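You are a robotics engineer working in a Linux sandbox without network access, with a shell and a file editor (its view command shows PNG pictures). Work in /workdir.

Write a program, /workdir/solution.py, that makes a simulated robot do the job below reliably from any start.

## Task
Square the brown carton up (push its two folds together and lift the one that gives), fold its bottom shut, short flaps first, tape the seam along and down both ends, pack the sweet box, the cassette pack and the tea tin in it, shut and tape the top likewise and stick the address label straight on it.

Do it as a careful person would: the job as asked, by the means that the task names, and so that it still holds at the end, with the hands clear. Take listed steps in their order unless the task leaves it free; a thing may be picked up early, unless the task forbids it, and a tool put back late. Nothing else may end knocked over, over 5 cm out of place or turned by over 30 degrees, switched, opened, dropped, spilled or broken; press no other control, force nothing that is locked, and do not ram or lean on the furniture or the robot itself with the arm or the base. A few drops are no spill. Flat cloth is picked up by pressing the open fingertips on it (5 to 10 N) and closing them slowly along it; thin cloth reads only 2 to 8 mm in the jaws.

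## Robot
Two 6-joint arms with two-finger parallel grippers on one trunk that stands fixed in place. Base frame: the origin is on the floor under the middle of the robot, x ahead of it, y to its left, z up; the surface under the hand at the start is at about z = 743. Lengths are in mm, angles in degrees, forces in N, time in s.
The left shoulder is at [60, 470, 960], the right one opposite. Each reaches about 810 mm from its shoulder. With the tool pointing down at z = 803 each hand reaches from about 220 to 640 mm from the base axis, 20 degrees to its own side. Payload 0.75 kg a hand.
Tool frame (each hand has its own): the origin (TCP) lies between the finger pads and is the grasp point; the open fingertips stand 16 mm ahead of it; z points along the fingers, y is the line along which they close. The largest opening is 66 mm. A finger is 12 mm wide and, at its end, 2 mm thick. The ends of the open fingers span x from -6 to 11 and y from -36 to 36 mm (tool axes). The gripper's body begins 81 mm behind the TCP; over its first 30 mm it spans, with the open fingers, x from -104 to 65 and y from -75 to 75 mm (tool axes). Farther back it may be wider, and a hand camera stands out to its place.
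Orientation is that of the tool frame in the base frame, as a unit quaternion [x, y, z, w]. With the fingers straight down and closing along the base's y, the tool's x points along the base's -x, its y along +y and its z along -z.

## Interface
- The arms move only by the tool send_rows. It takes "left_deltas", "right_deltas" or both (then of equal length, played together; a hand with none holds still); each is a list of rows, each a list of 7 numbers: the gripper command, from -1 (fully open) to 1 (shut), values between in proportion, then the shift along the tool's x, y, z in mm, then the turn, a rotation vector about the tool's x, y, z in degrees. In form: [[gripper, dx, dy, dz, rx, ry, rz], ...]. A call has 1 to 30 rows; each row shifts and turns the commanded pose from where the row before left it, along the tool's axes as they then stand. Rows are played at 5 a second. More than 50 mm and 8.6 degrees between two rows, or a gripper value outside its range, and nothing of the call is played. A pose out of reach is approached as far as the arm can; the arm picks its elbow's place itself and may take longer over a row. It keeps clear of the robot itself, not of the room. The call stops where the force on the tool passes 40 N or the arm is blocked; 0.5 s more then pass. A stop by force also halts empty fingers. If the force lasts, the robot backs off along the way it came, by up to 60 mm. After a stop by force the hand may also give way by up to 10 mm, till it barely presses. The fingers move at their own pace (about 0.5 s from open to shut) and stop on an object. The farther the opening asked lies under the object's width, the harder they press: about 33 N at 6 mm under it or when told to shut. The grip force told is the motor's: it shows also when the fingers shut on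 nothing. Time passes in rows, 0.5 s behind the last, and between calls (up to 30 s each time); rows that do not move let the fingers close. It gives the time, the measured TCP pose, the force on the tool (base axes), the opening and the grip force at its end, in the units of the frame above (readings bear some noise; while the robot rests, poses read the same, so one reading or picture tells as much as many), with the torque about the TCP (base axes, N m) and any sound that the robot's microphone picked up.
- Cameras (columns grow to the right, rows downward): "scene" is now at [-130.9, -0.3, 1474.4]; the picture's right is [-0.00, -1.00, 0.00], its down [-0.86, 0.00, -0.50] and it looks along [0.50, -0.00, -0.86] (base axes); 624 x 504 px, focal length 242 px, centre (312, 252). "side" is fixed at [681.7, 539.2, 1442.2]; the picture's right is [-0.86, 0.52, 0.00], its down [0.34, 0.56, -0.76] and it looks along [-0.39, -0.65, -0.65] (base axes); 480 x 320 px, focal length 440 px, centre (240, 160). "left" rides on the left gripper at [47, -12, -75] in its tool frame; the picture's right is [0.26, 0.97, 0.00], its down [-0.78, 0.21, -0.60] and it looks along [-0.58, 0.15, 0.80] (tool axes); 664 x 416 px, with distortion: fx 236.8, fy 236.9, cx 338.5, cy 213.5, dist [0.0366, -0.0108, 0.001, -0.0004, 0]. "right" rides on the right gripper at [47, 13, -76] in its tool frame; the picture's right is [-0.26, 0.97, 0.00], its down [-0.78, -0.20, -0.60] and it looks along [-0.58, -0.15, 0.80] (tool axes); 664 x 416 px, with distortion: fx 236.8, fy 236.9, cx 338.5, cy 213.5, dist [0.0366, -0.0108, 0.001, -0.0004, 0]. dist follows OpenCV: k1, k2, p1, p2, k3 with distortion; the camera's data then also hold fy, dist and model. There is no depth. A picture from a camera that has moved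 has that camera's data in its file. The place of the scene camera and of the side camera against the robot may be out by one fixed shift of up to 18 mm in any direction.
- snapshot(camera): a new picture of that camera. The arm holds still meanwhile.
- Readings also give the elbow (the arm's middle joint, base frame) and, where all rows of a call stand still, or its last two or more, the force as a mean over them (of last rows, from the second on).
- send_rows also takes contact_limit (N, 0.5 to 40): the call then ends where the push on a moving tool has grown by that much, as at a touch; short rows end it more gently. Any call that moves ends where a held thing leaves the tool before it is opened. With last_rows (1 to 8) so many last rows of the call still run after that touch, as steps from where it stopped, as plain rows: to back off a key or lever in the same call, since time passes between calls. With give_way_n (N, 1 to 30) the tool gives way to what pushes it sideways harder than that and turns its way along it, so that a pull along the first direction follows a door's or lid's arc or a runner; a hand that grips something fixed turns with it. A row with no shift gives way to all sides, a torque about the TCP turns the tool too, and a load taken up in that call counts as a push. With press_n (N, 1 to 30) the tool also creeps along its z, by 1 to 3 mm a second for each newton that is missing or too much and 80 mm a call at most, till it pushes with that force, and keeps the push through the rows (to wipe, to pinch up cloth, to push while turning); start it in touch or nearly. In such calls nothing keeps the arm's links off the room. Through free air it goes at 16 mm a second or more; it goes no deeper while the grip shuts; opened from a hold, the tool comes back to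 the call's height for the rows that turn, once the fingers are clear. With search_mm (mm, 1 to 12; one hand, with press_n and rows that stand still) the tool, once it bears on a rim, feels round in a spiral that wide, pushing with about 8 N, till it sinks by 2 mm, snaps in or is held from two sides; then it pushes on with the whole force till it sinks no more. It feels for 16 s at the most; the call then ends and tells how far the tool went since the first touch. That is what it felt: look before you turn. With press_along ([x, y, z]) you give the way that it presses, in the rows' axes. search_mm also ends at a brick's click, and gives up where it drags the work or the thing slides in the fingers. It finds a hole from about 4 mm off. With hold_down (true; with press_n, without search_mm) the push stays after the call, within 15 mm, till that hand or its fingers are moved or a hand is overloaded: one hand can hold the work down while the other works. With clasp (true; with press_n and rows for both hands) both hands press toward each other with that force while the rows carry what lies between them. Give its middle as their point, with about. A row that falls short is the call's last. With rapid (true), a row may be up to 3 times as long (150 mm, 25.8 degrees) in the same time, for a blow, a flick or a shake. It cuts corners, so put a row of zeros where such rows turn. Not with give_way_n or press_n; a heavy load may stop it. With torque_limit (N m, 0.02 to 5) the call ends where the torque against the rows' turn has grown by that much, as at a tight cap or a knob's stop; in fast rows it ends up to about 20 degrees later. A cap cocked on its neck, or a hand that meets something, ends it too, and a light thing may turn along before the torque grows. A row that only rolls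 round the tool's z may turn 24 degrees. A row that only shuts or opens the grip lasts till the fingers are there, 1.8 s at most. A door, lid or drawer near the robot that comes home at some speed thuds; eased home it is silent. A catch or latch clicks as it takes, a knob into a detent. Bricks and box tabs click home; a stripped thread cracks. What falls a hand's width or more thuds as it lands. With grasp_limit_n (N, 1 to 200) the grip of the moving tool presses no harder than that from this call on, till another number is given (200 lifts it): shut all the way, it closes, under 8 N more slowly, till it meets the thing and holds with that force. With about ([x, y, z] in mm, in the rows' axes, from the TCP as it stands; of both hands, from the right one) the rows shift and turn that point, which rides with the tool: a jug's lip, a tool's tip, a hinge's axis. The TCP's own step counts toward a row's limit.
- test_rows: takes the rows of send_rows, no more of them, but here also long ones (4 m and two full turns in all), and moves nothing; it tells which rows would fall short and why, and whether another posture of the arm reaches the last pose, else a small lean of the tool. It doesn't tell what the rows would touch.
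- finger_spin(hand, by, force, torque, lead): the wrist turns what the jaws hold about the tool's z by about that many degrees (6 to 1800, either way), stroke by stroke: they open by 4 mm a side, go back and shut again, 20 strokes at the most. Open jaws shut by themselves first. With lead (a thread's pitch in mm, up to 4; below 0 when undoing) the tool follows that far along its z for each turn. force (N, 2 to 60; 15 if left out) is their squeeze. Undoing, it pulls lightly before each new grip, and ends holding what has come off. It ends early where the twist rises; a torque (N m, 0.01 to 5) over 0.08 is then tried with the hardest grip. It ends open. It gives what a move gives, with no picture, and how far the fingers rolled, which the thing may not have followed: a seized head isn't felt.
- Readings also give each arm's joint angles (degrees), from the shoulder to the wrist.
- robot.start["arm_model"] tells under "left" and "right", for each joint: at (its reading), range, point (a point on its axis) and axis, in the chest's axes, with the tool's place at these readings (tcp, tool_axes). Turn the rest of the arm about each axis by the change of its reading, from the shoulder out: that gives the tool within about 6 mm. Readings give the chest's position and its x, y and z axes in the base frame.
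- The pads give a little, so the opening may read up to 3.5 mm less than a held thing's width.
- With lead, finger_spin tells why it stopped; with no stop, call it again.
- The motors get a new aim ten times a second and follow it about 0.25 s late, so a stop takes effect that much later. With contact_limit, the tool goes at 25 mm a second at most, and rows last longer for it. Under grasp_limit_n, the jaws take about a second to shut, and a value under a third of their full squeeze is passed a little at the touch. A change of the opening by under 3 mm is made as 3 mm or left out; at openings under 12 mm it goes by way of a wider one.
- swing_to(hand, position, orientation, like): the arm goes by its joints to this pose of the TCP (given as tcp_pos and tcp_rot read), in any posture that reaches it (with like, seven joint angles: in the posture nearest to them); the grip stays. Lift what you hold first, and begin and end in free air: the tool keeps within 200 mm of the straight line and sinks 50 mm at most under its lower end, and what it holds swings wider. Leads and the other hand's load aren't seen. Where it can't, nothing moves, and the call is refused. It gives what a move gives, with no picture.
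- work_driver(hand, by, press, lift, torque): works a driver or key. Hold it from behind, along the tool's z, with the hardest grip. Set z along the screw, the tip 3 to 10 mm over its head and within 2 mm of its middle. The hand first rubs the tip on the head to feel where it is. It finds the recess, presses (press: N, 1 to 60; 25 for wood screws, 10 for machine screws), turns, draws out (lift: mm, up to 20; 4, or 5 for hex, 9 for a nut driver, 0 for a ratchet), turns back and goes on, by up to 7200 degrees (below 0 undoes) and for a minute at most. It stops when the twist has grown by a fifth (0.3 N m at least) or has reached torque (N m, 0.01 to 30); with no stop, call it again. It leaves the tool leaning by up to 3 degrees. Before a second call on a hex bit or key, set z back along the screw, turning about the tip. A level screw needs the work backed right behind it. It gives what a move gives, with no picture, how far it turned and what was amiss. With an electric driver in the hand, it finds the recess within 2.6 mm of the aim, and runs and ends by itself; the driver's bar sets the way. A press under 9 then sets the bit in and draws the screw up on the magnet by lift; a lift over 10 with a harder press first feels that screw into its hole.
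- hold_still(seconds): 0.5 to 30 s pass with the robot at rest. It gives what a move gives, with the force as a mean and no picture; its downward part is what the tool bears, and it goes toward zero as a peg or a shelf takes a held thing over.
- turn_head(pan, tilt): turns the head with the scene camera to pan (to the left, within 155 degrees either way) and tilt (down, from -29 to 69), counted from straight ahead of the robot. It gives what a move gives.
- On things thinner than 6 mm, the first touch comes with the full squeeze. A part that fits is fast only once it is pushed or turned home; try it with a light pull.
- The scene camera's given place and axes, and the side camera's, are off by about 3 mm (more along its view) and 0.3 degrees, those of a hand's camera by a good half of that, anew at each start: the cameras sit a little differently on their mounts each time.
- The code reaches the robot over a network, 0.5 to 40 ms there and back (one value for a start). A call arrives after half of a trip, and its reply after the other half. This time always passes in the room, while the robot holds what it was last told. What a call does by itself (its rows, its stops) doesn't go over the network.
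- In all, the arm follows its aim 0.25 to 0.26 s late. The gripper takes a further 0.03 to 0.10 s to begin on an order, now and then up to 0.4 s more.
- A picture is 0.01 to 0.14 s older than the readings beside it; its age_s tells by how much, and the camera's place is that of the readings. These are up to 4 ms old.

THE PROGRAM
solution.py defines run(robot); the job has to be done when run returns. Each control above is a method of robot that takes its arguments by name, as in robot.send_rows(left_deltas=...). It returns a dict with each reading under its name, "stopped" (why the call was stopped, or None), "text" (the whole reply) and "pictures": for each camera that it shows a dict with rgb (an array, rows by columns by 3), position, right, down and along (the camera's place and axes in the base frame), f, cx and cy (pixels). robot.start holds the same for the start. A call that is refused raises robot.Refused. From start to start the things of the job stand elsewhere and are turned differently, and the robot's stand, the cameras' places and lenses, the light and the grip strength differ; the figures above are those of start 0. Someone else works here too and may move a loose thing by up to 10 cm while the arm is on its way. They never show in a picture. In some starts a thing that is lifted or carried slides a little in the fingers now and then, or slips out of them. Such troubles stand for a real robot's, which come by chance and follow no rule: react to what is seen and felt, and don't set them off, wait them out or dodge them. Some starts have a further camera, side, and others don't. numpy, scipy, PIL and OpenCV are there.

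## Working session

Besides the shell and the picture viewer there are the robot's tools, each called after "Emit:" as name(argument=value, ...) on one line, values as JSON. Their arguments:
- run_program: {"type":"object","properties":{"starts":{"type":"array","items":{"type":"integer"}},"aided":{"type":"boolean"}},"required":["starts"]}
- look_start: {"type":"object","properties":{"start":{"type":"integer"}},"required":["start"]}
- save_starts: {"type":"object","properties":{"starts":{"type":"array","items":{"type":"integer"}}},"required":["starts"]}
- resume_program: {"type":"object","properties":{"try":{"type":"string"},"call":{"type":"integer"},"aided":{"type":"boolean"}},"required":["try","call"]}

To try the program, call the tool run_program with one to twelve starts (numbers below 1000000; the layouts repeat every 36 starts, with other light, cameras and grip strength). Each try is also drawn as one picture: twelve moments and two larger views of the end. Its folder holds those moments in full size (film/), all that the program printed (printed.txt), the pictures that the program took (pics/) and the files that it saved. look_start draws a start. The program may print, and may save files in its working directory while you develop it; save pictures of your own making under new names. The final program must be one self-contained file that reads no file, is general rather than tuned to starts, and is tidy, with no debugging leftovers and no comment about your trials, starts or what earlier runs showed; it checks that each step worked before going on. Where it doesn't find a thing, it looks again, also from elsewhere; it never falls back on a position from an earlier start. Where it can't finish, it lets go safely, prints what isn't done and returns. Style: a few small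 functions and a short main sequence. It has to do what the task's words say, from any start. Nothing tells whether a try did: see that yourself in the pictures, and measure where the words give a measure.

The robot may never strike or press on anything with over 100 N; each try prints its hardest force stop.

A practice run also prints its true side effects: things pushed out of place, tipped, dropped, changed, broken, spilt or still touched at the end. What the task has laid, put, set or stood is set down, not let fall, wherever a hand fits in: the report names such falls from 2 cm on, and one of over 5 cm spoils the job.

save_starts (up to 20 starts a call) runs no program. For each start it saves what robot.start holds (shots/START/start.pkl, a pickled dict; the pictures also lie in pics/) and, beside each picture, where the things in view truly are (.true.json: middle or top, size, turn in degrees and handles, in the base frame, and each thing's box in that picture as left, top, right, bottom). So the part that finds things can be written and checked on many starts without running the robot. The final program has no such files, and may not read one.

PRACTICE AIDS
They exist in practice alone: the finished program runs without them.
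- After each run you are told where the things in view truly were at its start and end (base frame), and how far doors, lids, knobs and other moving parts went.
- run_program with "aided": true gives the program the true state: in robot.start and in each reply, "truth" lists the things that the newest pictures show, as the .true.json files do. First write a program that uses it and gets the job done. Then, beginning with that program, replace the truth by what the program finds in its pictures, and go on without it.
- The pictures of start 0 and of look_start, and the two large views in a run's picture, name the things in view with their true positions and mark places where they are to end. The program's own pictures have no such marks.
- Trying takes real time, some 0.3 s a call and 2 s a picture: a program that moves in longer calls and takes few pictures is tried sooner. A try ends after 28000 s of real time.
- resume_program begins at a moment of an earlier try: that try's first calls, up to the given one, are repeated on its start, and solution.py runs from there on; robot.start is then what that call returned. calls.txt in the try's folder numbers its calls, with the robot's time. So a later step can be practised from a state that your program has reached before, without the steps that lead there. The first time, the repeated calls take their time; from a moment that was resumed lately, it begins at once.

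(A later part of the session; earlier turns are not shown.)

Emit:
run_program(starts=[2011,2119,2006,2043,2063,720011,2000,2040,2062,2021,2032,288], aided=true)

```text
start 2011: the program ran to its end; ended at 757 s after 419 calls; force stops 0; side effects: carton back bottom is still touched; carton front bottom is still touched; pc gun is still touched; pc tea is still touched; pc sweet is still touched; pc tapes is still touched; picture: runs/129_start2011/film.png
truly, at the start (base frame, mm): brown carton middle [544.0, 108.0, 740.0], turned -68.0 degrees; sweet box middle [336.0, 203.0, 756.0], turned 40.0 degrees; brown carton inside top [500.0, 91.0, 817.0], turned -68.0 degrees; cassette pack middle [261.0, 269.0, 773.0], turned -90.0 degrees; tea tin middle [403.0, 465.0, 773.0], turned 90.0 degrees; address label middle [443.0, 356.0, 813.0], turned -52.0 degrees; brown carton left bottom flap middle [449.0, 108.0, 746.0], turned to 0.0 degrees (shut 90.0, open 0.0); brown carton front bottom flap middle [459.0, 74.0, 740.0], turned to 0.0 degrees (shut 90.0, open 0.0); label feeder middle [473.0, 379.0, 776.0], turned -52.0 degrees; brown carton back bottom flap middle [515.0, -65.0, 749.0], turned to 0.0 degrees (shut 90.0, open 0.0); brown carton left wall middle [530.0, 141.0, 746.0], turned to 2.0 degrees (shut 90.0, open 0.0); brown carton back wall middle [600.0, -31.0, 749.0], turned to 178.0 degrees (shut 90.0, open 0.0); brown carton left top flap middle [612.0, 174.0, 746.0], turned to 0.0 degrees (shut 90.0, open 0.0); brown carton front top flap middle [628.0, 143.0, 740.0], turned to 0.0 degrees (shut 90.0, open 0.0)
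truly, at the end (base frame, mm): brown carton middle [426.0, -142.0, 867.0], turned -43.0 degrees; brown carton inside top [478.0, -86.0, 914.0], turned -43.0 degrees; tea tin middle [55.0, 83.0, 868.0], turned 120.0 degrees; address label middle [443.0, 356.0, 813.0], turned -52.0 degrees; brown carton left bottom flap middle [425.0, -39.0, 916.0], turned to 91.1 degrees (shut 90.0, open 0.0); brown carton front bottom flap middle [452.0, -114.0, 925.0], turned to 82.4 degrees (shut 90.0, open 0.0); brown carton back bottom flap middle [509.0, -61.0, 924.0], turned to 83.9 degrees (shut 90.0, open 0.0); red tape gun middle [729.0, -216.0, 801.0], turned 32.0 degrees; brown carton left wall middle [398.0, -12.0, 867.0], turned to 87.5 degrees (shut 90.0, open 0.0); brown carton back wall middle [535.0, -33.0, 867.0], turned to 92.5 degrees (shut 90.0, open 0.0); brown carton right bottom flap middle [536.0, -137.0, 916.0], turned to 89.9 degrees (shut 90.0, open 0.0); brown carton right top flap middle [563.0, -164.0, 780.0], turned to -0.0 degrees (shut 90.0, open 0.0); brown carton right wall middle [563.0, -164.0, 867.0], turned to 87.5 degrees (shut 90.0, open 0.0); brown carton back top flap middle [534.0, -35.0, 776.0], turned to 2.2 degrees (shut 90.0, open 0.0); brown carton front top flap middle [427.0, -142.0, 776.0], turned to 1.0 degrees (shut 90.0, open 0.0)
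truly, parts that move: brown carton left bottom flap turns from 90 (shut) to 0 (open) degrees: 0 at the start, 0 to 158.9 on the way, 91.1 at the end; brown carton front bottom flap turns from 90 (shut) to 0 (open) degrees: 0 at the start, -1.5 to 90.5 on the way, 82.4 at the end; brown carton back bottom flap turns from 90 (shut) to 0 (open) degrees: 0 at the start, -1.5 to 90.4 on the way, 83.9 at the end; brown carton left wall turns from 90 (shut) to 0 (open) degrees: 2 at the start, 2 to 135 on the way, 87.5 at the end; brown carton back wall turns from 90 (shut) to 0 (open) degrees: 178 at the start, 45 to 178 on the way, 92.5 at the end; brown carton left top flap turns from 90 (shut) to 0 (open) degrees: 0 at the start, 0 to 0 on the way, 0 at the end; brown carton front top flap turns from 90 (shut) to 0 (open) degrees: 0 at the start, 0 to 7.7 on the way, 1 at the end; brown carton back top flap turns from 90 (shut) to 0 (open) degrees: 0 at the start, -1.9 to 2.5 on the way, 2.2 at the end

start 2119: the program ran to its end; ended at 730 s after 398 calls; force stops 0; side effects: carton back bottom is still touched; carton front bottom is still touched; pc gun is still touched; pc tea is still touched; pc sweet is still touched; pc tapes is still touched; picture: runs/129_start2119/film.png
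truly, at the start (base frame, mm): brown carton middle [544.0, 108.0, 735.0], turned -68.0 degrees; sweet box middle [336.0, 203.0, 752.0], turned 40.0 degrees; brown carton inside top [500.0, 91.0, 812.0], turned -68.0 degrees; cassette pack middle [261.0, 269.0, 769.0], turned -90.0 degrees; tea tin middle [403.0, 465.0, 769.0], turned 90.0 degrees; address label middle [443.0, 356.0, 809.0], turned -52.0 degrees; brown carton left bottom flap middle [449.0, 108.0, 742.0], turned to 0.0 degrees (shut 90.0, open 0.0); brown carton front bottom flap middle [459.0, 74.0, 735.0], turned to 0.0 degrees (shut 90.0, open 0.0); brown carton back bottom flap middle [515.0, -65.0, 744.0], turned to 0.0 degrees (shut 90.0, open 0.0); label feeder middle [473.0, 379.0, 771.0], turned -52.0 degrees; brown carton left wall middle [530.0, 141.0, 742.0], turned to 2.0 degrees (shut 90.0, open 0.0); brown carton back wall middle [600.0, -31.0, 744.0], turned to 178.0 degrees (shut 90.0, open 0.0); brown carton left top flap middle [612.0, 174.0, 742.0], turned to 0.0 degrees (shut 90.0, open 0.0); brown carton front top flap middle [628.0, 143.0, 735.0], turned to 0.0 degrees (shut 90.0, open 0.0)
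truly, at the end (base frame, mm): brown carton middle [412.0, -113.0, 863.0], turned -41.0 degrees; sweet box middle [-47.0, 3.0, 851.0], turned 30.0 degrees; brown carton inside top [463.0, -56.0, 910.0], turned -41.0 degrees; cassette pack middle [56.0, -83.0, 868.0], turned 150.0 degrees; tea tin middle [56.0, 84.0, 868.0], turned 121.0 degrees; brown carton left bottom flap middle [409.0, -9.0, 911.0], turned to 91.7 degrees (shut 90.0, open 0.0); brown carton back bottom flap middle [492.0, -30.0, 919.0], turned to 85.0 degrees (shut 90.0, open 0.0); brown carton front bottom flap middle [437.0, -85.0, 919.0], turned to 84.5 degrees (shut 90.0, open 0.0); red tape gun middle [727.0, -219.0, 793.0], turned 33.0 degrees; brown carton left wall middle [381.0, 17.0, 863.0], turned to 88.0 degrees (shut 90.0, open 0.0); brown carton back wall middle [517.0, -1.0, 863.0], turned to 92.0 degrees (shut 90.0, open 0.0); brown carton left top flap middle [381.0, 17.0, 775.0], turned to 0.0 degrees (shut 90.0, open 0.0); brown carton back top flap middle [516.0, -3.0, 771.0], turned to 2.8 degrees (shut 90.0, open 0.0); brown carton right top flap middle [549.0, -131.0, 775.0], turned to -0.0 degrees (shut 90.0, open 0.0); brown carton front top flap middle [412.0, -113.0, 771.0], turned to -0.1 degrees (shut 90.0, open 0.0); label feeder middle [473.0, 379.0, 771.0], turned -52.0 degrees
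truly, parts that move: brown carton left bottom flap turns from 90 (shut) to 0 (open) degrees: 0 at the start, 0 to 159.3 on the way, 91.7 at the end; brown carton front bottom flap turns from 90 (shut) to 0 (open) degrees: 0 at the start, 0 to 90.6 on the way, 84.5 at the end; brown carton back bottom flap turns from 90 (shut) to 0 (open) degrees: 0 at the start, 0 to 90.7 on the way, 85 at the end; brown carton left wall turns from 90 (shut) to 0 (open) degrees: 2 at the start, 2 to 135 on the way, 88 at the end; brown carton back wall turns from 90 (shut) to 0 (open) degrees: 178 at the start, 45 to 178 on the way, 92 at the end; brown carton left top flap turns from 90 (shut) to 0 (open) degrees: 0 at the start, 0 to 0 on the way, 0 at the end; brown carton front top flap turns from 90 (shut) to 0 (open) degrees: 0 at the start, -1.2 to 1.7 on the way, -0.1 at the end; brown carton back top flap turns from 90 (shut) to 0 (open) degrees: 0 at the start, 0 to 4 on the way, 2.8 at the end

start 2006: the program ran to its end; ended at 1151 s after 550 calls; force stops 0; side effects: none; picture: runs/129_start2006/film.png
truly, at the start (base frame, mm): brown carton middle [338.0, -277.0, 736.0], turned -101.0 degrees; sweet box middle [431.0, -60.0, 752.0], turned 0.0 degrees; brown carton inside top [292.0, -268.0, 812.0], turned -101.0 degrees; cassette pack middle [391.0, 48.0, 769.0], turned 159.0 degrees; tea tin middle [530.0, 141.0, 769.0], turned 170.0 degrees; address label middle [606.0, -59.0, 809.0], turned -92.0 degrees; brown carton left wall middle [345.0, -243.0, 742.0], turned to 2.0 degrees (shut 90.0, open 0.0); brown carton left top flap middle [431.0, -260.0, 742.0], turned to 0.0 degrees (shut 90.0, open 0.0); brown carton left bottom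 flap middle [259.0, -226.0, 742.0], turned to 0.0 degrees (shut 90.0, open 0.0); brown carton front top flap middle [428.0, -295.0, 736.0], turned to 0.0 degrees (shut 90.0, open 0.0); brown carton front bottom flap middle [248.0, -259.0, 736.0], turned to 0.0 degrees (shut 90.0, open 0.0); brown carton back wall middle [309.0, -424.0, 745.0], turned to 178.0 degrees (shut 90.0, open 0.0); brown carton back top flap middle [399.0, -442.0, 745.0], turned to 0.0 degrees (shut 90.0, open 0.0); brown carton back bottom flap middle [219.0, -406.0, 745.0], turned to 0.0 degrees (shut 90.0, open 0.0); label feeder middle [644.0, -60.0, 771.0], turned -92.0 degrees
truly, at the end (base frame, mm): brown carton middle [457.0, -57.0, 789.0], turned -40.0 degrees; address label middle [431.0, -89.0, 844.0], turned -129.0 degrees; red tape gun middle [342.0, -664.0, 763.0], turned 16.0 degrees; brown carton back top flap middle [382.0, -145.0, 842.0], turned to 90.2 degrees (shut 90.0, open 0.0); brown carton back wall middle [357.0, -175.0, 789.0], turned to 89.5 degrees (shut 90.0, open 0.0); brown carton right top flap middle [464.0, -163.0, 838.0], turned to 89.9 degrees (shut 90.0, open 0.0)
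truly, parts that move: brown carton left wall turns from 90 (shut) to 0 (open) degrees: 2 at the start, 2 to 135 on the way, 90.5 at the end; brown carton left top flap turns from 90 (shut) to 0 (open) degrees: 0 at the start, 0 to 94.2 on the way, 89.9 at the end; brown carton left bottom flap turns from 90 (shut) to 0 (open) degrees: 0 at the start, 0 to 162.4 on the way, 89.7 at the end; brown carton front top flap turns from 90 (shut) to 0 (open) degrees: 0 at the start, -90.9 to 90.3 on the way, 90.3 at the end; brown carton front bottom flap turns from 90 (shut) to 0 (open) degrees: 0 at the start, -1.5 to 90.6 on the way, 90 at the end; brown carton back wall turns from 90 (shut) to 0 (open) degrees: 178 at the start, 45 to 178 on the way, 89.5 at the end; brown carton back top flap turns from 90 (shut) to 0 (open) degrees: 0 at the start, -102 to 90.3 on the way, 90.2 at the end; brown carton back bottom flap turns from 90 (shut) to 0 (open) degrees: 0 at the start, -1.5 to 90.6 on the way, 90 at the end

start 2043: the program ran to its end; ended at 1118 s after 559 calls; force stops 0; side effects: none; picture: runs/129_start2043/film.png
truly, at the start (base frame, mm): brown carton middle [520.0, -174.0, 736.0], turned -55.0 degrees; sweet box middle [499.0, 120.0, 752.0], turned 52.0 degrees; brown carton inside top [481.0, -201.0, 812.0], turned -55.0 degrees; cassette pack middle [350.0, 97.0, 769.0], turned 5.0 degrees; tea tin middle [464.0, 253.0, 769.0], turned 27.0 degrees; address label middle [638.0, 94.0, 809.0], turned -60.0 degrees; brown carton left bottom flap middle [428.0, -195.0, 742.0], turned to 0.0 degrees (shut 90.0, open 0.0); brown carton front bottom flap middle [445.0, -226.0, 736.0], turned to 0.0 degrees (shut 90.0, open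 0.0); brown carton left wall middle [500.0, -146.0, 742.0], turned to 2.0 degrees (shut 90.0, open 0.0); brown carton back bottom flap middle [530.0, -350.0, 745.0], turned to 0.0 degrees (shut 90.0, open 0.0); brown carton left top flap middle [572.0, -96.0, 742.0], turned to 0.0 degrees (shut 90.0, open 0.0); brown carton front top flap middle [595.0, -122.0, 736.0], turned to 0.0 degrees (shut 90.0, open 0.0); brown carton back wall middle [605.0, -298.0, 745.0], turned to 178.0 degrees (shut 90.0, open 0.0); brown carton back top flap middle [680.0, -246.0, 745.0], turned to 0.0 degrees (shut 90.0, open 0.0); label feeder middle [671.0, 113.0, 771.0], turned -60.0 degrees
truly, at the end (base frame, mm): brown carton middle [481.0, -78.0, 789.0], turned -40.0 degrees; address label middle [457.0, -110.0, 844.0], turned -128.0 degrees; brown carton back top flap middle [406.0, -166.0, 842.0], turned to 90.2 degrees (shut 90.0, open 0.0); brown carton back wall middle [382.0, -196.0, 789.0], turned to 89.3 degrees (shut 90.0, open 0.0); brown carton right top flap middle [489.0, -183.0, 838.0], turned to 90.0 degrees (shut 90.0, open 0.0)
truly, parts that move: brown carton left bottom flap turns from 90 (shut) to 0 (open) degrees: 0 at the start, 0 to 162.9 on the way, 89.7 at the end; brown carton front bottom flap turns from 90 (shut) to 0 (open) degrees: 0 at the start, -1.5 to 90.9 on the way, 90 at the end; brown carton left wall turns from 90 (shut) to 0 (open) degrees: 2 at the start, 2 to 135 on the way, 90.7 at the end; brown carton back bottom flap turns from 90 (shut) to 0 (open) degrees: 0 at the start, -1.4 to 90.8 on the way, 90 at the end; brown carton left top flap turns from 90 (shut) to 0 (open) degrees: 0 at the start, 0 to 95.3 on the way, 89.9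 at the end; brown carton front top flap turns from 90 (shut) to 0 (open) degrees: 0 at the start, -94 to 90.3 on the way, 90.3 at the end; brown carton back wall turns from 90 (shut) to 0 (open) degrees: 178 at the start, 45 to 178 on the way, 89.3 at the end; brown carton back top flap turns from 90 (shut) to 0 (open) degrees: 0 at the start, -104 to 90.3 on the way, 90.2 at the end

start 2063: the program ran to its end; ended at 1352 s after 656 calls; force stops 0; side effects: none; picture: runs/129_start2063/film.png
truly, at the start (base frame, mm): brown carton middle [380.0, 9.0, 745.0], turned -91.0 degrees; sweet box middle [442.0, 231.0, 761.0], turned -141.0 degrees; brown carton inside top [333.0, 9.0, 822.0], turned -91.0 degrees; cassette pack middle [306.0, 297.0, 778.0], turned -71.0 degrees; tea tin middle [585.0, 190.0, 778.0], turned 13.0 degrees; address label middle [552.0, 307.0, 818.0], turned -89.0 degrees; brown carton left wall middle [381.0, 44.0, 752.0], turned to 2.0 degrees (shut 90.0, open 0.0); brown carton front bottom flap middle [289.0, 10.0, 745.0], turned to 0.0 degrees (shut 90.0, open 0.0); brown carton left bottom flap middle [293.0, 45.0, 752.0], turned to 0.0 degrees (shut 90.0, open 0.0); brown carton back wall middle [378.0, -141.0, 754.0], turned to 178.0 degrees (shut 90.0, open 0.0); brown carton back bottom flap middle [287.0, -140.0, 754.0], turned to 0.0 degrees (shut 90.0, open 0.0); brown carton front top flap middle [472.0, 8.0, 745.0], turned to 0.0 degrees (shut 90.0, open 0.0); brown carton left top flap middle [468.0, 43.0, 752.0], turned to 0.0 degrees (shut 90.0, open 0.0); brown carton back top flap middle [470.0, -142.0, 754.0], turned to 0.0 degrees (shut 90.0, open 0.0); label feeder middle [590.0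, 308.0, 781.0], turned -89.0 degrees; red tape gun middle [490.0, -345.0, 772.0], turned 27.0 degrees
truly, at the end (base frame, mm): brown carton middle [456.0, -68.0, 798.0], turned -39.0 degrees; address label middle [388.0, -157.0, 853.0], turned -128.0 degrees; red tape gun middle [502.0, -343.0, 772.0], turned 27.0 degrees; brown carton back top flap middle [382.0, -157.0, 851.0], turned to 90.2 degrees (shut 90.0, open 0.0); brown carton back wall middle [359.0, -187.0, 798.0], turned to 89.3 degrees (shut 90.0, open 0.0); brown carton right top flap middle [465.0, -173.0, 848.0], turned to 89.9 degrees (shut 90.0, open 0.0); label feeder middle [590.0, 308.0, 781.0], turned -89.0 degrees; brown carton right wall middle [495.0, -197.0, 798.0], turned to 90.7 degrees (shut 90.0, open 0.0)
truly, parts that move: brown carton left wall turns from 90 (shut) to 0 (open) degrees: 2 at the start, 2 to 135 on the way, 90.7 at the end; brown carton front bottom flap turns from 90 (shut) to 0 (open) degrees: 0 at the start, 0 to 90.4 on the way, 90 at the end; brown carton left bottom flap turns from 90 (shut) to 0 (open) degrees: 0 at the start, 0 to 163.5 on the way, 89.7 at the end; brown carton back wall turns from 90 (shut) to 0 (open) degrees: 178 at the start, 45 to 178 on the way, 89.3 at the end; brown carton back bottom flap turns from 90 (shut) to 0 (open) degrees: 0 at the start, 0 to 90.5 on the way, 90 at the end; brown carton front top flap turns from 90 (shut) to 0 (open) degrees: 0 at the start, -92.5 to 90.3 on the way, 90.2 at the end; brown carton left top flap turns from 90 (shut) to 0 (open) degrees: 0 at the start, 0 to 92.8 on the way, 89.9 at the end; brown carton back top flap turns from 90 (shut) to 0 (open) degrees: 0 at the start, -101.2 to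 90.3 on the way, 90.2 at the end

start 720011: the program ran to its end; ended at 990 s after 495 calls; force stops 0; side effects: none; picture: runs/129_start720011/film.png
truly, at the start (base frame, mm): brown carton middle [385.0, -91.0, 739.0], turned -91.0 degrees; sweet box middle [447.0, 131.0, 755.0], turned -141.0 degrees; brown carton inside top [338.0, -91.0, 815.0], turned -91.0 degrees; cassette pack middle [311.0, 197.0, 772.0], turned -71.0 degrees; tea tin middle [590.0, 90.0, 772.0], turned 13.0 degrees; address label middle [557.0, 207.0, 812.0], turned -89.0 degrees; brown carton left bottom flap middle [298.0, -55.0, 745.0], turned to 0.0 degrees (shut 90.0, open 0.0); brown carton left wall middle [386.0, -56.0, 745.0], turned to 2.0 degrees (shut 90.0, open 0.0); brown carton front bottom flap middle [294.0, -90.0, 739.0], turned to 0.0 degrees (shut 90.0, open 0.0); brown carton back wall middle [383.0, -241.0, 748.0], turned to 178.0 degrees (shut 90.0, open 0.0); brown carton back bottom flap middle [292.0, -240.0, 748.0], turned to 0.0 degrees (shut 90.0, open 0.0); brown carton left top flap middle [473.0, -57.0, 745.0], turned to 0.0 degrees (shut 90.0, open 0.0); brown carton front top flap middle [477.0, -92.0, 739.0], turned to 0.0 degrees (shut 90.0, open 0.0); brown carton back top flap middle [475.0, -242.0, 748.0], turned to 0.0 degrees (shut 90.0, open 0.0); label feeder middle [595.0, 208.0, 774.0], turned -89.0 degrees; red tape gun middle [495.0, -445.0, 766.0], turned 27.0 degrees
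truly, at the end (base frame, mm): brown carton middle [462.0, -70.0, 792.0], turned -42.0 degrees; address label middle [441.0, -105.0, 847.0], turned -133.0 degrees; red tape gun middle [503.0, -446.0, 766.0], turned 26.0 degrees; brown carton back top flap middle [383.0, -154.0, 845.0], turned to 90.2 degrees (shut 90.0, open 0.0); brown carton back wall middle [357.0, -182.0, 792.0], turned to 89.2 degrees (shut 90.0, open 0.0); brown carton right top flap middle [465.0, -175.0, 841.0], turned to 90.0 degrees (shut 90.0, open 0.0); brown carton right wall middle [492.0, -202.0, 792.0], turned to 90.8 degrees (shut 90.0, open 0.0)
truly, parts that move: brown carton left bottom flap turns from 90 (shut) to 0 (open) degrees: 0 at the start, 0 to 160.5 on the way, 89.7 at the end; brown carton left wall turns from 90 (shut) to 0 (open) degrees: 2 at the start, 2 to 135 on the way, 90.8 at the end; brown carton front bottom flap turns from 90 (shut) to 0 (open) degrees: 0 at the start, -0.8 to 91 on the way, 90 at the end; brown carton back wall turns from 90 (shut) to 0 (open) degrees: 178 at the start, 45 to 178 on the way, 89.2 at the end; brown carton back bottom flap turns from 90 (shut) to 0 (open) degrees: 0 at the start, -1.5 to 91.1 on the way, 90 at the end; brown carton left top flap turns from 90 (shut) to 0 (open) degrees: 0 at the start, 0 to 93.9 on the way, 90 at the end; brown carton front top flap turns from 90 (shut) to 0 (open) degrees: 0 at the start, -90.4 to 90.3 on the way, 90.3 at the end; brown carton back top flap turns from 90 (shut) to 0 (open) degrees: 0 at the start, -100.6 to 90.3 on the way, 90.2 at the end

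start 2000: the program ran to its end; ended at 1047 s after 510 calls; force stops 0; side effects: none; picture: runs/129_start2000/film.png
truly, at the start (base frame, mm): sweet box middle [456.0, -66.0, 749.0], turned -156.0 degrees; brown carton inside top [380.0, -239.0, 809.0], turned -95.0 degrees; cassette pack middle [353.0, 126.0, 766.0], turned -119.0 degrees; tea tin middle [577.0, 150.0, 766.0], turned 137.0 degrees; address label middle [572.0, -11.0, 806.0], turned -95.0 degrees; brown carton left bottom flap middle [343.0, -200.0, 739.0], turned to 0.0 degrees (shut 90.0, open 0.0); brown carton front bottom flap middle [336.0, -235.0, 733.0], turned to 0.0 degrees (shut 90.0, open 0.0); brown carton left wall middle [430.0, -208.0, 739.0], turned to 2.0 degrees (shut 90.0, open 0.0); brown carton back bottom flap middle [322.0, -384.0, 742.0], turned to 0.0 degrees (shut 90.0, open 0.0); brown carton left top flap middle [517.0, -216.0, 739.0], turned to 0.0 degrees (shut 90.0, open 0.0); brown carton back wall middle [413.0, -393.0, 742.0], turned to 178.0 degrees (shut 90.0, open 0.0); brown carton front top flap middle [518.0, -252.0, 733.0], turned to 0.0 degrees (shut 90.0, open 0.0); brown carton back top flap middle [504.0, -401.0, 742.0], turned to 0.0 degrees (shut 90.0, open 0.0); label feeder middle [610.0, -14.0, 768.0], turned -95.0 degrees
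truly, at the end (base frame, mm): brown carton middle [456.0, -107.0, 786.0], turned -40.0 degrees; address label middle [437.0, -133.0, 841.0], turned -128.0 degrees; red tape gun middle [405.0, -637.0, 760.0], turned 4.0 degrees; brown carton back top flap middle [381.0, -194.0, 839.0], turned to 90.2 degrees (shut 90.0, open 0.0); brown carton back wall middle [356.0, -224.0, 786.0], turned to 89.3 degrees (shut 90.0, open 0.0); brown carton right top flap middle [463.0, -212.0, 835.0], turned to 89.9 degrees (shut 90.0, open 0.0); brown carton right wall middle [492.0, -238.0, 786.0], turned to 90.7 degrees (shut 90.0, open 0.0)
truly, parts that move: brown carton left bottom flap turns from 90 (shut) to 0 (open) degrees: 0 at the start, 0 to 160.6 on the way, 89.7 at the end; brown carton front bottom flap turns from 90 (shut) to 0 (open) degrees: 0 at the start, -1.5 to 90.6 on the way, 90 at the end; brown carton left wall turns from 90 (shut) to 0 (open) degrees: 2 at the start, 2 to 135 on the way, 90.7 at the end; brown carton back bottom flap turns from 90 (shut) to 0 (open) degrees: 0 at the start, -1.5 to 90.7 on the way, 90 at the end; brown carton left top flap turns from 90 (shut) to 0 (open) degrees: 0 at the start, 0 to 91.4 on the way, 89.9 at the end; brown carton back wall turns from 90 (shut) to 0 (open) degrees: 178 at the start, 45 to 178 on the way, 89.3 at the end; brown carton front top flap turns from 90 (shut) to 0 (open) degrees: 0 at the start, -93.9 to 90.3 on the way, 90.2 at the end; brown carton back top flap turns from 90 (shut) to 0 (open) degrees: 0 at the start, -101.7 to 90.3 on the way, 90.2 at the end

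start 2040: the program ran to its end; ended at 1096 s after 534 calls; force stops 0; side effects: none; picture: runs/129_start2040/film.png
truly, at the start (base frame, mm): brown carton middle [422.0, -131.0, 750.0], turned -92.0 degrees; sweet box middle [373.0, 61.0, 766.0], turned 0.0 degrees; brown carton inside top [375.0, -129.0, 827.0], turned -92.0 degrees; cassette pack middle [364.0, 234.0, 783.0], turned 50.0 degrees; tea tin middle [560.0, 238.0, 783.0], turned -143.0 degrees; address label middle [552.0, 111.0, 823.0], turned -92.0 degrees; brown carton left bottom flap middle [336.0, -93.0, 756.0], turned to 0.0 degrees (shut 90.0, open 0.0); brown carton front bottom flap middle [331.0, -128.0, 750.0], turned to 0.0 degrees (shut 90.0, open 0.0); brown carton back bottom flap middle [326.0, -278.0, 759.0], turned to 0.0 degrees (shut 90.0, open 0.0); brown carton left wall middle [423.0, -95.0, 756.0], turned to 2.0 degrees (shut 90.0, open 0.0); brown carton back wall middle [417.0, -280.0, 759.0], turned to 178.0 degrees (shut 90.0, open 0.0); brown carton left top flap middle [510.0, -98.0, 756.0], turned to 0.0 degrees (shut 90.0, open 0.0); brown carton front top flap middle [513.0, -133.0, 750.0], turned to 0.0 degrees (shut 90.0, open 0.0); brown carton back top flap middle [509.0, -283.0, 759.0], turned to 0.0 degrees (shut 90.0, open 0.0); label feeder middle [590.0, 110.0, 786.0], turned -92.0 degrees
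truly, at the end (base frame, mm): brown carton middle [449.0, -55.0, 803.0], turned -39.0 degrees; address label middle [425.0, -90.0, 858.0], turned -130.0 degrees; red tape gun middle [428.0, -521.0, 777.0], turned 7.0 degrees; brown carton back wall middle [350.0, -173.0, 803.0], turned to 89.2 degrees (shut 90.0, open 0.0); brown carton back top flap middle [374.0, -143.0, 856.0], turned to 90.1 degrees (shut 90.0, open 0.0); brown carton right top flap middle [457.0, -160.0, 852.0], turned to 89.8 degrees (shut 90.0, open 0.0); brown carton right wall middle [486.0, -184.0, 803.0], turned to 90.8 degrees (shut 90.0, open 0.0)
truly, parts that move: brown carton left bottom flap turns from 90 (shut) to 0 (open) degrees: 0 at the start, 0 to 161 on the way, 89.7 at the end; brown carton front bottom flap turns from 90 (shut) to 0 (open) degrees: 0 at the start, 0 to 90.7 on the way, 90 at the end; brown carton back bottom flap turns from 90 (shut) to 0 (open) degrees: 0 at the start, 0 to 90.9 on the way, 90 at the end; brown carton left wall turns from 90 (shut) to 0 (open) degrees: 2 at the start, 2 to 135 on the way, 90.8 at the end; brown carton back wall turns from 90 (shut) to 0 (open) degrees: 178 at the start, 45 to 178 on the way, 89.2 at the end; brown carton left top flap turns from 90 (shut) to 0 (open) degrees: 0 at the start, 0 to 90 on the way, 89.8 at the end; brown carton front top flap turns from 90 (shut) to 0 (open) degrees: 0 at the start, -90.4 to 90.3 on the way, 90.1 at the end; brown carton back top flap turns from 90 (shut) to 0 (open) degrees: 0 at the start, -100.2 to 90.3 on the way, 90.1 at the end

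start 2062: the program ran to its end; ended at 1172 s after 580 calls; force stops 1, the hardest at 40 N; side effects: none; picture: runs/129_start2062/film.png
truly, at the start (base frame, mm): brown carton middle [334.0, -75.0, 739.0], turned -69.0 degrees; sweet box middle [381.0, 197.0, 755.0], turned 18.0 degrees; brown carton inside top [290.0, -92.0, 816.0], turned -69.0 degrees; cassette pack middle [429.0, 388.0, 772.0], turned 109.0 degrees; tea tin middle [353.0, 350.0, 772.0], turned 76.0 degrees; address label middle [545.0, 196.0, 812.0], turned -72.0 degrees; brown carton left wall middle [321.0, -42.0, 745.0], turned to 2.0 degrees (shut 90.0, open 0.0); brown carton left top flap middle [402.0, -11.0, 745.0], turned to 0.0 degrees (shut 90.0, open 0.0); brown carton front top flap middle [419.0, -42.0, 739.0], turned to 0.0 degrees (shut 90.0, open 0.0); brown carton left bottom flap middle [239.0, -74.0, 745.0], turned to 0.0 degrees (shut 90.0, open 0.0); brown carton front bottom flap middle [248.0, -108.0, 739.0], turned to 0.0 degrees (shut 90.0, open 0.0); brown carton back wall middle [388.0, -215.0, 748.0], turned to 178.0 degrees (shut 90.0, open 0.0); brown carton back top flap middle [473.0, -182.0, 748.0], turned to 0.0 degrees (shut 90.0, open 0.0); brown carton back bottom flap middle [303.0, -248.0, 748.0], turned to 0.0 degrees (shut 90.0, open 0.0); label feeder middle [581.0, 208.0, 775.0], turned -72.0 degrees
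truly, at the end (base frame, mm): brown carton middle [455.0, -50.0, 792.0], turned -39.0 degrees; address label middle [431.0, -84.0, 847.0], turned -130.0 degrees; red tape gun middle [501.0, -426.0, 766.0], turned 34.0 degrees; brown carton back top flap middle [380.0, -138.0, 845.0], turned to 90.2 degrees (shut 90.0, open 0.0); brown carton back wall middle [356.0, -168.0, 792.0], turned to 89.2 degrees (shut 90.0, open 0.0)
truly, parts that move: brown carton left wall turns from 90 (shut) to 0 (open) degrees: 2 at the start, 2 to 135 on the way, 90.8 at the end; brown carton left top flap turns from 90 (shut) to 0 (open) degrees: 0 at the start, -0.1 to 90 on the way, 90 at the end; brown carton front top flap turns from 90 (shut) to 0 (open) degrees: 0 at the start, -92.2 to 90.3 on the way, 90.3 at the end; brown carton left bottom flap turns from 90 (shut) to 0 (open) degrees: 0 at the start, 0 to 160.7 on the way, 89.7 at the end; brown carton front bottom flap turns from 90 (shut) to 0 (open) degrees: 0 at the start, 0 to 91.1 on the way, 90 at the end; brown carton back wall turns from 90 (shut) to 0 (open) degrees: 178 at the start, 45 to 178 on the way, 89.2 at the end; brown carton back top flap turns from 90 (shut) to 0 (open) degrees: 0 at the start, -104.9 to 90.3 on the way, 90.2 at the end; brown carton back bottom flap turns from 90 (shut) to 0 (open) degrees: 0 at the start, 0 to 91 on the way, 90 at the end

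start 2021: the program ran to its end; ended at 1102 s after 551 calls; force stops 0; side effects: none; picture: runs/129_start2021/film.png
truly, at the start (base frame, mm): brown carton middle [451.0, -71.0, 738.0], turned -57.0 degrees; sweet box middle [362.0, 150.0, 754.0], turned -19.0 degrees; brown carton inside top [411.0, -97.0, 815.0], turned -57.0 degrees; cassette pack middle [386.0, 256.0, 771.0], turned -171.0 degrees; tea tin middle [499.0, 345.0, 771.0], turned 88.0 degrees; address label middle [578.0, 166.0, 811.0], turned -72.0 degrees; brown carton left bottom flap middle [359.0, -89.0, 745.0], turned to 0.0 degrees (shut 90.0, open 0.0); brown carton left wall middle [432.0, -41.0, 745.0], turned to 2.0 degrees (shut 90.0, open 0.0); brown carton front bottom flap middle [374.0, -121.0, 738.0], turned to 0.0 degrees (shut 90.0, open 0.0); brown carton left top flap middle [505.0, 6.0, 745.0], turned to 0.0 degrees (shut 90.0, open 0.0); brown carton front top flap middle [527.0, -21.0, 738.0], turned to 0.0 degrees (shut 90.0, open 0.0); brown carton back bottom flap middle [456.0, -246.0, 747.0], turned to 0.0 degrees (shut 90.0, open 0.0); brown carton back wall middle [533.0, -196.0, 747.0], turned to 178.0 degrees (shut 90.0, open 0.0); brown carton back top flap middle [609.0, -146.0, 747.0], turned to 0.0 degrees (shut 90.0, open 0.0); label feeder middle [614.0, 178.0, 774.0], turned -72.0 degrees
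truly, at the end (base frame, mm): brown carton middle [465.0, -59.0, 791.0], turned -43.0 degrees; address label middle [438.0, -88.0, 846.0], turned -133.0 degrees; red tape gun middle [500.0, -464.0, 765.0], turned 34.0 degrees; brown carton back top flap middle [385.0, -142.0, 844.0], turned to 90.2 degrees (shut 90.0, open 0.0); brown carton back wall middle [358.0, -170.0, 791.0], turned to 89.3 degrees (shut 90.0, open 0.0); brown carton right top flap middle [466.0, -165.0, 841.0], turned to 90.0 degrees (shut 90.0, open 0.0)
truly, parts that move: brown carton left bottom flap turns from 90 (shut) to 0 (open) degrees: 0 at the start, 0 to 161.8 on the way, 89.7 at the end; brown carton left wall turns from 90 (shut) to 0 (open) degrees: 2 at the start, 2 to 135 on the way, 90.7 at the end; brown carton front bottom flap turns from 90 (shut) to 0 (open) degrees: 0 at the start, -0.7 to 91.1 on the way, 90 at the end; brown carton left top flap turns from 90 (shut) to 0 (open) degrees: 0 at the start, 0 to 94.7 on the way, 90 at the end; brown carton front top flap turns from 90 (shut) to 0 (open) degrees: 0 at the start, -95 to 90.3 on the way, 90.3 at the end; brown carton back bottom flap turns from 90 (shut) to 0 (open) degrees: 0 at the start, -1.3 to 91.1 on the way, 90 at the end; brown carton back wall turns from 90 (shut) to 0 (open) degrees: 178 at the start, 45 to 178 on the way, 89.3 at the end; brown carton back top flap turns from 90 (shut) to 0 (open) degrees: 0 at the start, -103.7 to 90.3 on the way, 90.2 at the end

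start 2032: the program ran to its end; ended at 1080 s after 533 calls; force stops 0; side effects: none; picture: runs/129_start2032/film.png
truly, at the start (base frame, mm): brown carton middle [408.0, -167.0, 748.0], turned -87.0 degrees; sweet box middle [375.0, 65.0, 764.0], turned 169.0 degrees; brown carton inside top [361.0, -170.0, 825.0], turned -87.0 degrees; cassette pack middle [509.0, 180.0, 781.0], turned -112.0 degrees; tea tin middle [345.0, 160.0, 781.0], turned 25.0 degrees; address label middle [615.0, 27.0, 821.0], turned -95.0 degrees; brown carton front bottom flap middle [317.0, -172.0, 748.0], turned to 0.0 degrees (shut 90.0, open 0.0); brown carton left bottom flap middle [319.0, -137.0, 755.0], turned to 0.0 degrees (shut 90.0, open 0.0); brown carton back bottom flap middle [324.0, -322.0, 757.0], turned to 0.0 degrees (shut 90.0, open 0.0); brown carton left wall middle [406.0, -132.0, 755.0], turned to 2.0 degrees (shut 90.0, open 0.0); brown carton back wall middle [416.0, -317.0, 757.0], turned to 178.0 degrees (shut 90.0, open 0.0); brown carton front top flap middle [499.0, -163.0, 748.0], turned to 0.0 degrees (shut 90.0, open 0.0); brown carton left top flap middle [494.0, -128.0, 755.0], turned to 0.0 degrees (shut 90.0, open 0.0); brown carton back top flap middle [507.0, -312.0, 757.0], turned to 0.0 degrees (shut 90.0, open 0.0); red tape gun middle [379.0, -502.0, 775.0], turned -1.0 degrees; brown carton leaflet middle [714.0, -341.0, 879.0], turned -94.0 degrees
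truly, at the end (base frame, mm): brown carton middle [453.0, -78.0, 801.0], turned -40.0 degrees; address label middle [429.0, -108.0, 856.0], turned -130.0 degrees; red tape gun middle [382.0, -502.0, 775.0], turned -1.0 degrees; brown carton back top flap middle [379.0, -167.0, 854.0], turned to 90.2 degrees (shut 90.0, open 0.0); brown carton back wall middle [355.0, -196.0, 801.0], turned to 90.1 degrees (shut 90.0, open 0.0); brown carton right top flap middle [460.0, -184.0, 850.0], turned to 89.9 degrees (shut 90.0, open 0.0); brown carton right wall middle [490.0, -208.0, 801.0], turned to 89.9 degrees (shut 90.0, open 0.0)
truly, parts that move: brown carton front bottom flap turns from 90 (shut) to 0 (open) degrees: 0 at the start, -0.3 to 90.6 on the way, 90 at the end; brown carton left bottom flap turns from 90 (shut) to 0 (open) degrees: 0 at the start, 0 to 162.1 on the way, 89.7 at the end; brown carton back bottom flap turns from 90 (shut) to 0 (open) degrees: 0 at the start, -1.4 to 90.6 on the way, 90 at the end; brown carton left wall turns from 90 (shut) to 0 (open) degrees: 2 at the start, 2 to 135 on the way, 89.9 at the end; brown carton back wall turns from 90 (shut) to 0 (open) degrees: 178 at the start, 45 to 178 on the way, 90.1 at the end; brown carton front top flap turns from 90 (shut) to 0 (open) degrees: 0 at the start, -91.6 to 90.3 on the way, 90.3 at the end; brown carton left top flap turns from 90 (shut) to 0 (open) degrees: 0 at the start, 0 to 91.5 on the way, 89.9 at the end; brown carton back top flap turns from 90 (shut) to 0 (open) degrees: 0 at the start, -102.3 to 90.3 on the way, 90.2 at the end

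start 288: the program ran to its end; ended at 1161 s after 569 calls; force stops 0; side effects: none; picture: runs/129_start288/film.png
truly, at the start (base frame, mm): brown carton middle [287.0, -198.0, 734.0], turned -100.0 degrees; sweet box middle [368.0, -6.0, 750.0], turned -19.0 degrees; brown carton inside top [241.0, -189.0, 811.0], turned -100.0 degrees; cassette pack middle [385.0, 96.0, 767.0], turned -13.0 degrees; tea tin middle [400.0, 199.0, 767.0], turned 161.0 degrees; address label middle [524.0, -9.0, 807.0], turned -82.0 degrees; brown carton back top flap middle [350.0, -362.0, 743.0], turned to 0.0 degrees (shut 90.0, open 0.0); brown carton front top flap middle [377.0, -214.0, 734.0], turned to 0.0 degrees (shut 90.0, open 0.0); brown carton back wall middle [260.0, -345.0, 743.0], turned to 178.0 degrees (shut 90.0, open 0.0); brown carton left top flap middle [380.0, -179.0, 741.0], turned to 0.0 degrees (shut 90.0, open 0.0); brown carton left wall middle [294.0, -163.0, 741.0], turned to 2.0 degrees (shut 90.0, open 0.0); brown carton back bottom flap middle [171.0, -329.0, 743.0], turned to 0.0 degrees (shut 90.0, open 0.0); brown carton left bottom flap middle [208.0, -147.0, 741.0], turned to 0.0 degrees (shut 90.0, open 0.0); brown carton leaflet middle [665.0, -412.0, 865.0], turned -97.0 degrees; brown carton front bottom flap middle [197.0, -181.0, 734.0], turned to 0.0 degrees (shut 90.0, open 0.0); label feeder middle [562.0, -3.0, 770.0], turned -82.0 degrees
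truly, at the end (base frame, mm): brown carton middle [454.0, -83.0, 787.0], turned -40.0 degrees; address label middle [430.0, -113.0, 842.0], turned -132.0 degrees; red tape gun middle [342.0, -602.0, 761.0], turned -15.0 degrees; brown carton back top flap middle [378.0, -170.0, 840.0], turned to 90.2 degrees (shut 90.0, open 0.0); brown carton back wall middle [353.0, -199.0, 787.0], turned to 89.2 degrees (shut 90.0, open 0.0); brown carton right top flap middle [460.0, -188.0, 837.0], turned to 89.9 degrees (shut 90.0, open 0.0); brown carton leaflet middle [665.0, -412.0, 865.0], turned -97.0 degrees; brown carton right wall middle [489.0, -213.0, 787.0], turned to 90.8 degrees (shut 90.0, open 0.0)
truly, parts that move: brown carton back top flap turns from 90 (shut) to 0 (open) degrees: 0 at the start, -102.2 to 90.3 on the way, 90.2 at the end; brown carton front top flap turns from 90 (shut) to 0 (open) degrees: 0 at the start, -92.3 to 90.3 on the way, 90.2 at the end; brown carton back wall turns from 90 (shut) to 0 (open) degrees: 178 at the start, 45 to 178 on the way, 89.2 at the end; brown carton left top flap turns from 90 (shut) to 0 (open) degrees: 0 at the start, 0 to 92.4 on the way, 89.9 at the end; brown carton left wall turns from 90 (shut) to 0 (open) degrees: 2 at the start, 2 to 135 on the way, 90.8 at the end; brown carton back bottom flap turns from 90 (shut) to 0 (open) degrees: 0 at the start, 0 to 90.9 on the way, 90 at the end; brown carton left bottom flap turns from 90 (shut) to 0 (open) degrees: 0 at the start, 0 to 163.2 on the way, 89.7 at the end; brown carton front bottom flap turns from 90 (shut) to 0 (open) degrees: 0 at the start, 0 to 90.8 on the way, 90 at the end
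```

```bash
cd /workdir; ./o2 129 | cut -c1-900
```

```text
== 129_start288
0:survey@1 plan 5 9:roll@176 r(2 -4 -1) 10:tuck@193 t90 t87 13:roll@299 r(-2 -2 -1) 24:park@562 cpu 86 t 1160.6 
== 129_start2000
0:survey@1 plan 5 9:roll@133 r(-1 0 0) 10:tuck@149 [158 left] [159 left] t105 t99 13:roll@257 r(-2 0 -3) 22:label@472 [484 refused ] 24:park@503 cpu 82 t 1046.8 
== 129_start2006
0:survey@1 tape(5 2 1) cart(4 5 0) plan 6 2:shelve@71 o6 held sweet slid (-11 0 -6) err (-11 -1 2) 8:square@131 [o16 cart moved 27] 9:roll@151 r(0 -2 0) 10:tuck@167 t102 t90 11:tape@181 o30 held tape slid (-4 -3 18) err (12 -7 -2) 13:roll@272 r(-4 1 0) 19:tape@394 [443 left] FAILED the tape gun is not where it should be fetch_gun bring approach [seek 0.77 None] [seek 1.00 None] o62 sought tape (538 -535 111 0) None [534.0, -537.0, 763.0] 111.0 0 24:park@543 cpu 109 t 1150.9 
== 129_start2011
0:survey@1 tape(5 -2 -1) leaf(35 16 7) plan -6 9:roll@191 r(-1 0 0) 10:tuck@207 t105 t102 11:tape@221 !! 265  8 (right hand): the arm was blocked; the commanded pose is now the mea [-1.7, 0.5, 4.3] [2.6, 0.3, -2.5] FAILED  8 (right hand): the arm was blocked; the commanded pose fetch_gun bring approach !! 268  5 (right hand): the arm was blocked; the commanded pose is now the mea [-1.7, 1.7, 4.3] [1.1, 0.5, -1.9] o33 held tape slid (-13 3 4) err (5 2 -3) !! 286  9 (right hand): the arm was blocked; the commanded pose is now the mea [-2.0, 1.4, 3.3] [1.1, 0.8, -2.1] FAILED  9 (right hand): the arm was blocked; the commanded pose fetch_gun bring pick !! 289  5 (right hand): the arm was blocked; the commanded pose is now the mea [-1.5, 1.3, 3.1] [-2.4, -1.0, -1.6] !! 307  9 (right hand): the arm was blocked; the commanded pose is now the mea [-2.3, 1.5, 3.7] [-2.9, 1.0, -3.4] FAILED  9 (rig
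== 129_start2021
0:survey@1 plan 7 7:drag@100 [o12 cart moved 25] 9:roll@175 r(1 0 2) 10:tuck@192 t84 t102 11:tape@208 [254 refused ] 13:roll@304 r(-9 0 1) 19:tape@427 [477 refused ] 24:park@544 cpu 89 t 1102.2 
== 129_start2032
0:survey@1 tape(4 4 1) plan 7 9:roll@148 r(-1 -3 0) 10:tuck@164 t90 t87 13:roll@272 r(-6 0 -4) 19:tape@394 o64 held tape slid (-6 1 18) err (3 -1 -6) 24:park@526 cpu 89 t 1080.4 
== 129_start2040
0:survey@1 tape(-6 -4 0) feed(2 -4 0) leaf(2 -7 0) plan 4 2:shelve@67 [75 left] FAILED the tea tin is not where it should be shelve pick rise [seek 0.83 None] [seek 1.14 None] o6 sought tea t (566 236 15 0) None [563.0, 239.0, 783.0] -148.0 0 9:roll@159 r(1 -1 -1) 10:tuck@176 [187 left] t81 t87 11:tape@193 o29 held tape slid (-6 1 3) err (9 -3 -9) o30 held tape slid (3 -2 3) err (-1 7 -6) 13:roll@287 r(1 2 -1) 19:tape@408 o61 held tape slid (-1 1 2) err (9 -4 -7) [462 thud] [462 left] FAILED the tape gun is not where it should be return_gun put reach [seek 0.89 None] [seek 0.93 None] o62 sought tape (393 -608 310 0) None [400.0, -601.0, 777.0] -50.0 0 24:park@527 cpu 111 t 1096.3 
== 129_start2043
0:survey@1 tape(0 5 0) plan 7 1:shelve@51 [59 left] FAILED the cassette pack is not where it should be shelve pick rise [seek 0.57 None] [seek 0.95 None] o3 sought casse (352 95 6 0) None [351.0, 93.0, 769.0] 6.0 0 8:square@155 [o19 cart moved 28] 9:roll@186 r(4 -1 2) 10:tuck@202 t84 t93 11:tape@216 [flaps (88 86 90 95) (88 83 90 77)] o31 carto (89) (91 83 91 100) (433 -113 -42) err (0) (-1 0 0 -23) (1 2 0 0) 13:roll@307 r(-3 1 -1) 19:tape@426 o68 held tape slid (-11 0 20) err (4 -5 2) 24:park@553 cpu 104 t 1117.8 
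== 129_start2062
0:survey@1 tape(4 3 0) cart(4 1 1) plan 7 8:square@130 [o16 cart moved 28] 9:roll@151 r(-3 0 0) 10:tuck@167 t105 t102 11:tape@182 [229 refused ] [249 refused ] 13:roll@281 !! 298  3 (left hand):  at 40 N (the rea [-1.0, 1.1, 1.2] [0.1, -1.2, -1.5] FAILED  3 (left hand):  a roll follow follow truth misfit (168) r(-4 -1 0)! FAILED the carton does not turn with the hands roll r(-4 0 -1) 19:tape@457 [504 refused ] 22:label@540 [552 refused ] 24:park@573 cpu 89 t 1171.8 
== 129_start2063
0:survey@1 swee(-2 4 0) tea (-1 4 0) tape(4 3 1) feed(-1 4 0) leaf(4 4 0) plan 3 1:shelve@51 [o3 cass moved 46] 8:square@116 [o16 cart moved 28] 9:roll@138 r(-4 0 0) 10:tuck@155 t90 t93 11:tape@171 [213 left] FAILED the tape gun is not where it should be fetch_gun bring pick [seek 0.75 None] [seek 0.96 None] o28 sought tape (471 -374 25 0) None [469.0, -378.0, 772.0] 24.0 0 o34 held tape slid (12 -2 -5) err (7 -7 -4) [gaps 22 (52 10)] FAILED the tape has gaps tape o42 held tape slid (1 4 -3) err (0 4 -9) o43 held tape slid (-4 -1 5) err (16 -2 -22) [340 left] FAILED the tape gun is not where it should be return_gun put sink [seek 0.68 None] [seek 0.92 None] o44 sought tape (503 -372 37 0) None [504.0, -377.0, 772.0] 36.0 0 13:roll@387 r(-3 4 0) 19:tape@511 [546 left] FAILED the tape gun is not where it should be fetch_gun bring pick [548 left] [seek 0.72 None] [seek 0.92 None] o75 sought
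== 129_start2119
0:survey@1 plan -6 9:roll@170 r(4 -2 -1) 10:tuck@186 t96 t105 11:tape@200 !! 244  8 (right hand): the arm was blocked; the commanded pose is now the mea [-1.7, 0.8, 3.4] [2.0, 0.4, -2.6] FAILED  8 (right hand): the arm was blocked; the commanded pose fetch_gun bring approach !! 247  5 (right hand): the arm was blocked; the commanded pose is now the mea [-0.9, -0.1, 4.6] [3.4, 0.8, -2.0] !! 265  9 (right hand): the arm was blocked; the commanded pose is now the mea [-1.8, 1.1, 3.8] [2.5, 0.4, -2.5] FAILED  9 (right hand): the arm was blocked; the commanded pose fetch_gun bring pick !! 268  5 (right hand): the arm was blocked; the commanded pose is now the mea [-0.8, 1.2, 3.0] [0.8, 0.4, -1.4] !! 286  9 (right hand): the arm was blocked; the commanded pose is now the mea [-1.8, 1.2, 2.3] [2.8, 0.2, -1.9] FAILED  9 (right hand): the arm was blocked; the commanded pose fetch_gun bring pick !
== 129_start720011
0:survey@1 plan 7 8:square@112 [o14 cart moved 27] 9:roll@133 r(2 1 3) 10:tuck@149 [158 left] t96 t96 11:tape@164 o28 held tape slid (-2 12 2) err (6 -8 -2) 13:roll@261 r(-5 -1 -1) 19:tape@385 [422 refused ] o60 held tape slid (-2 12 3) err (5 -7 -3) 24:park@488 cpu 84 t 989.7 
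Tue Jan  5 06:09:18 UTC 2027
```

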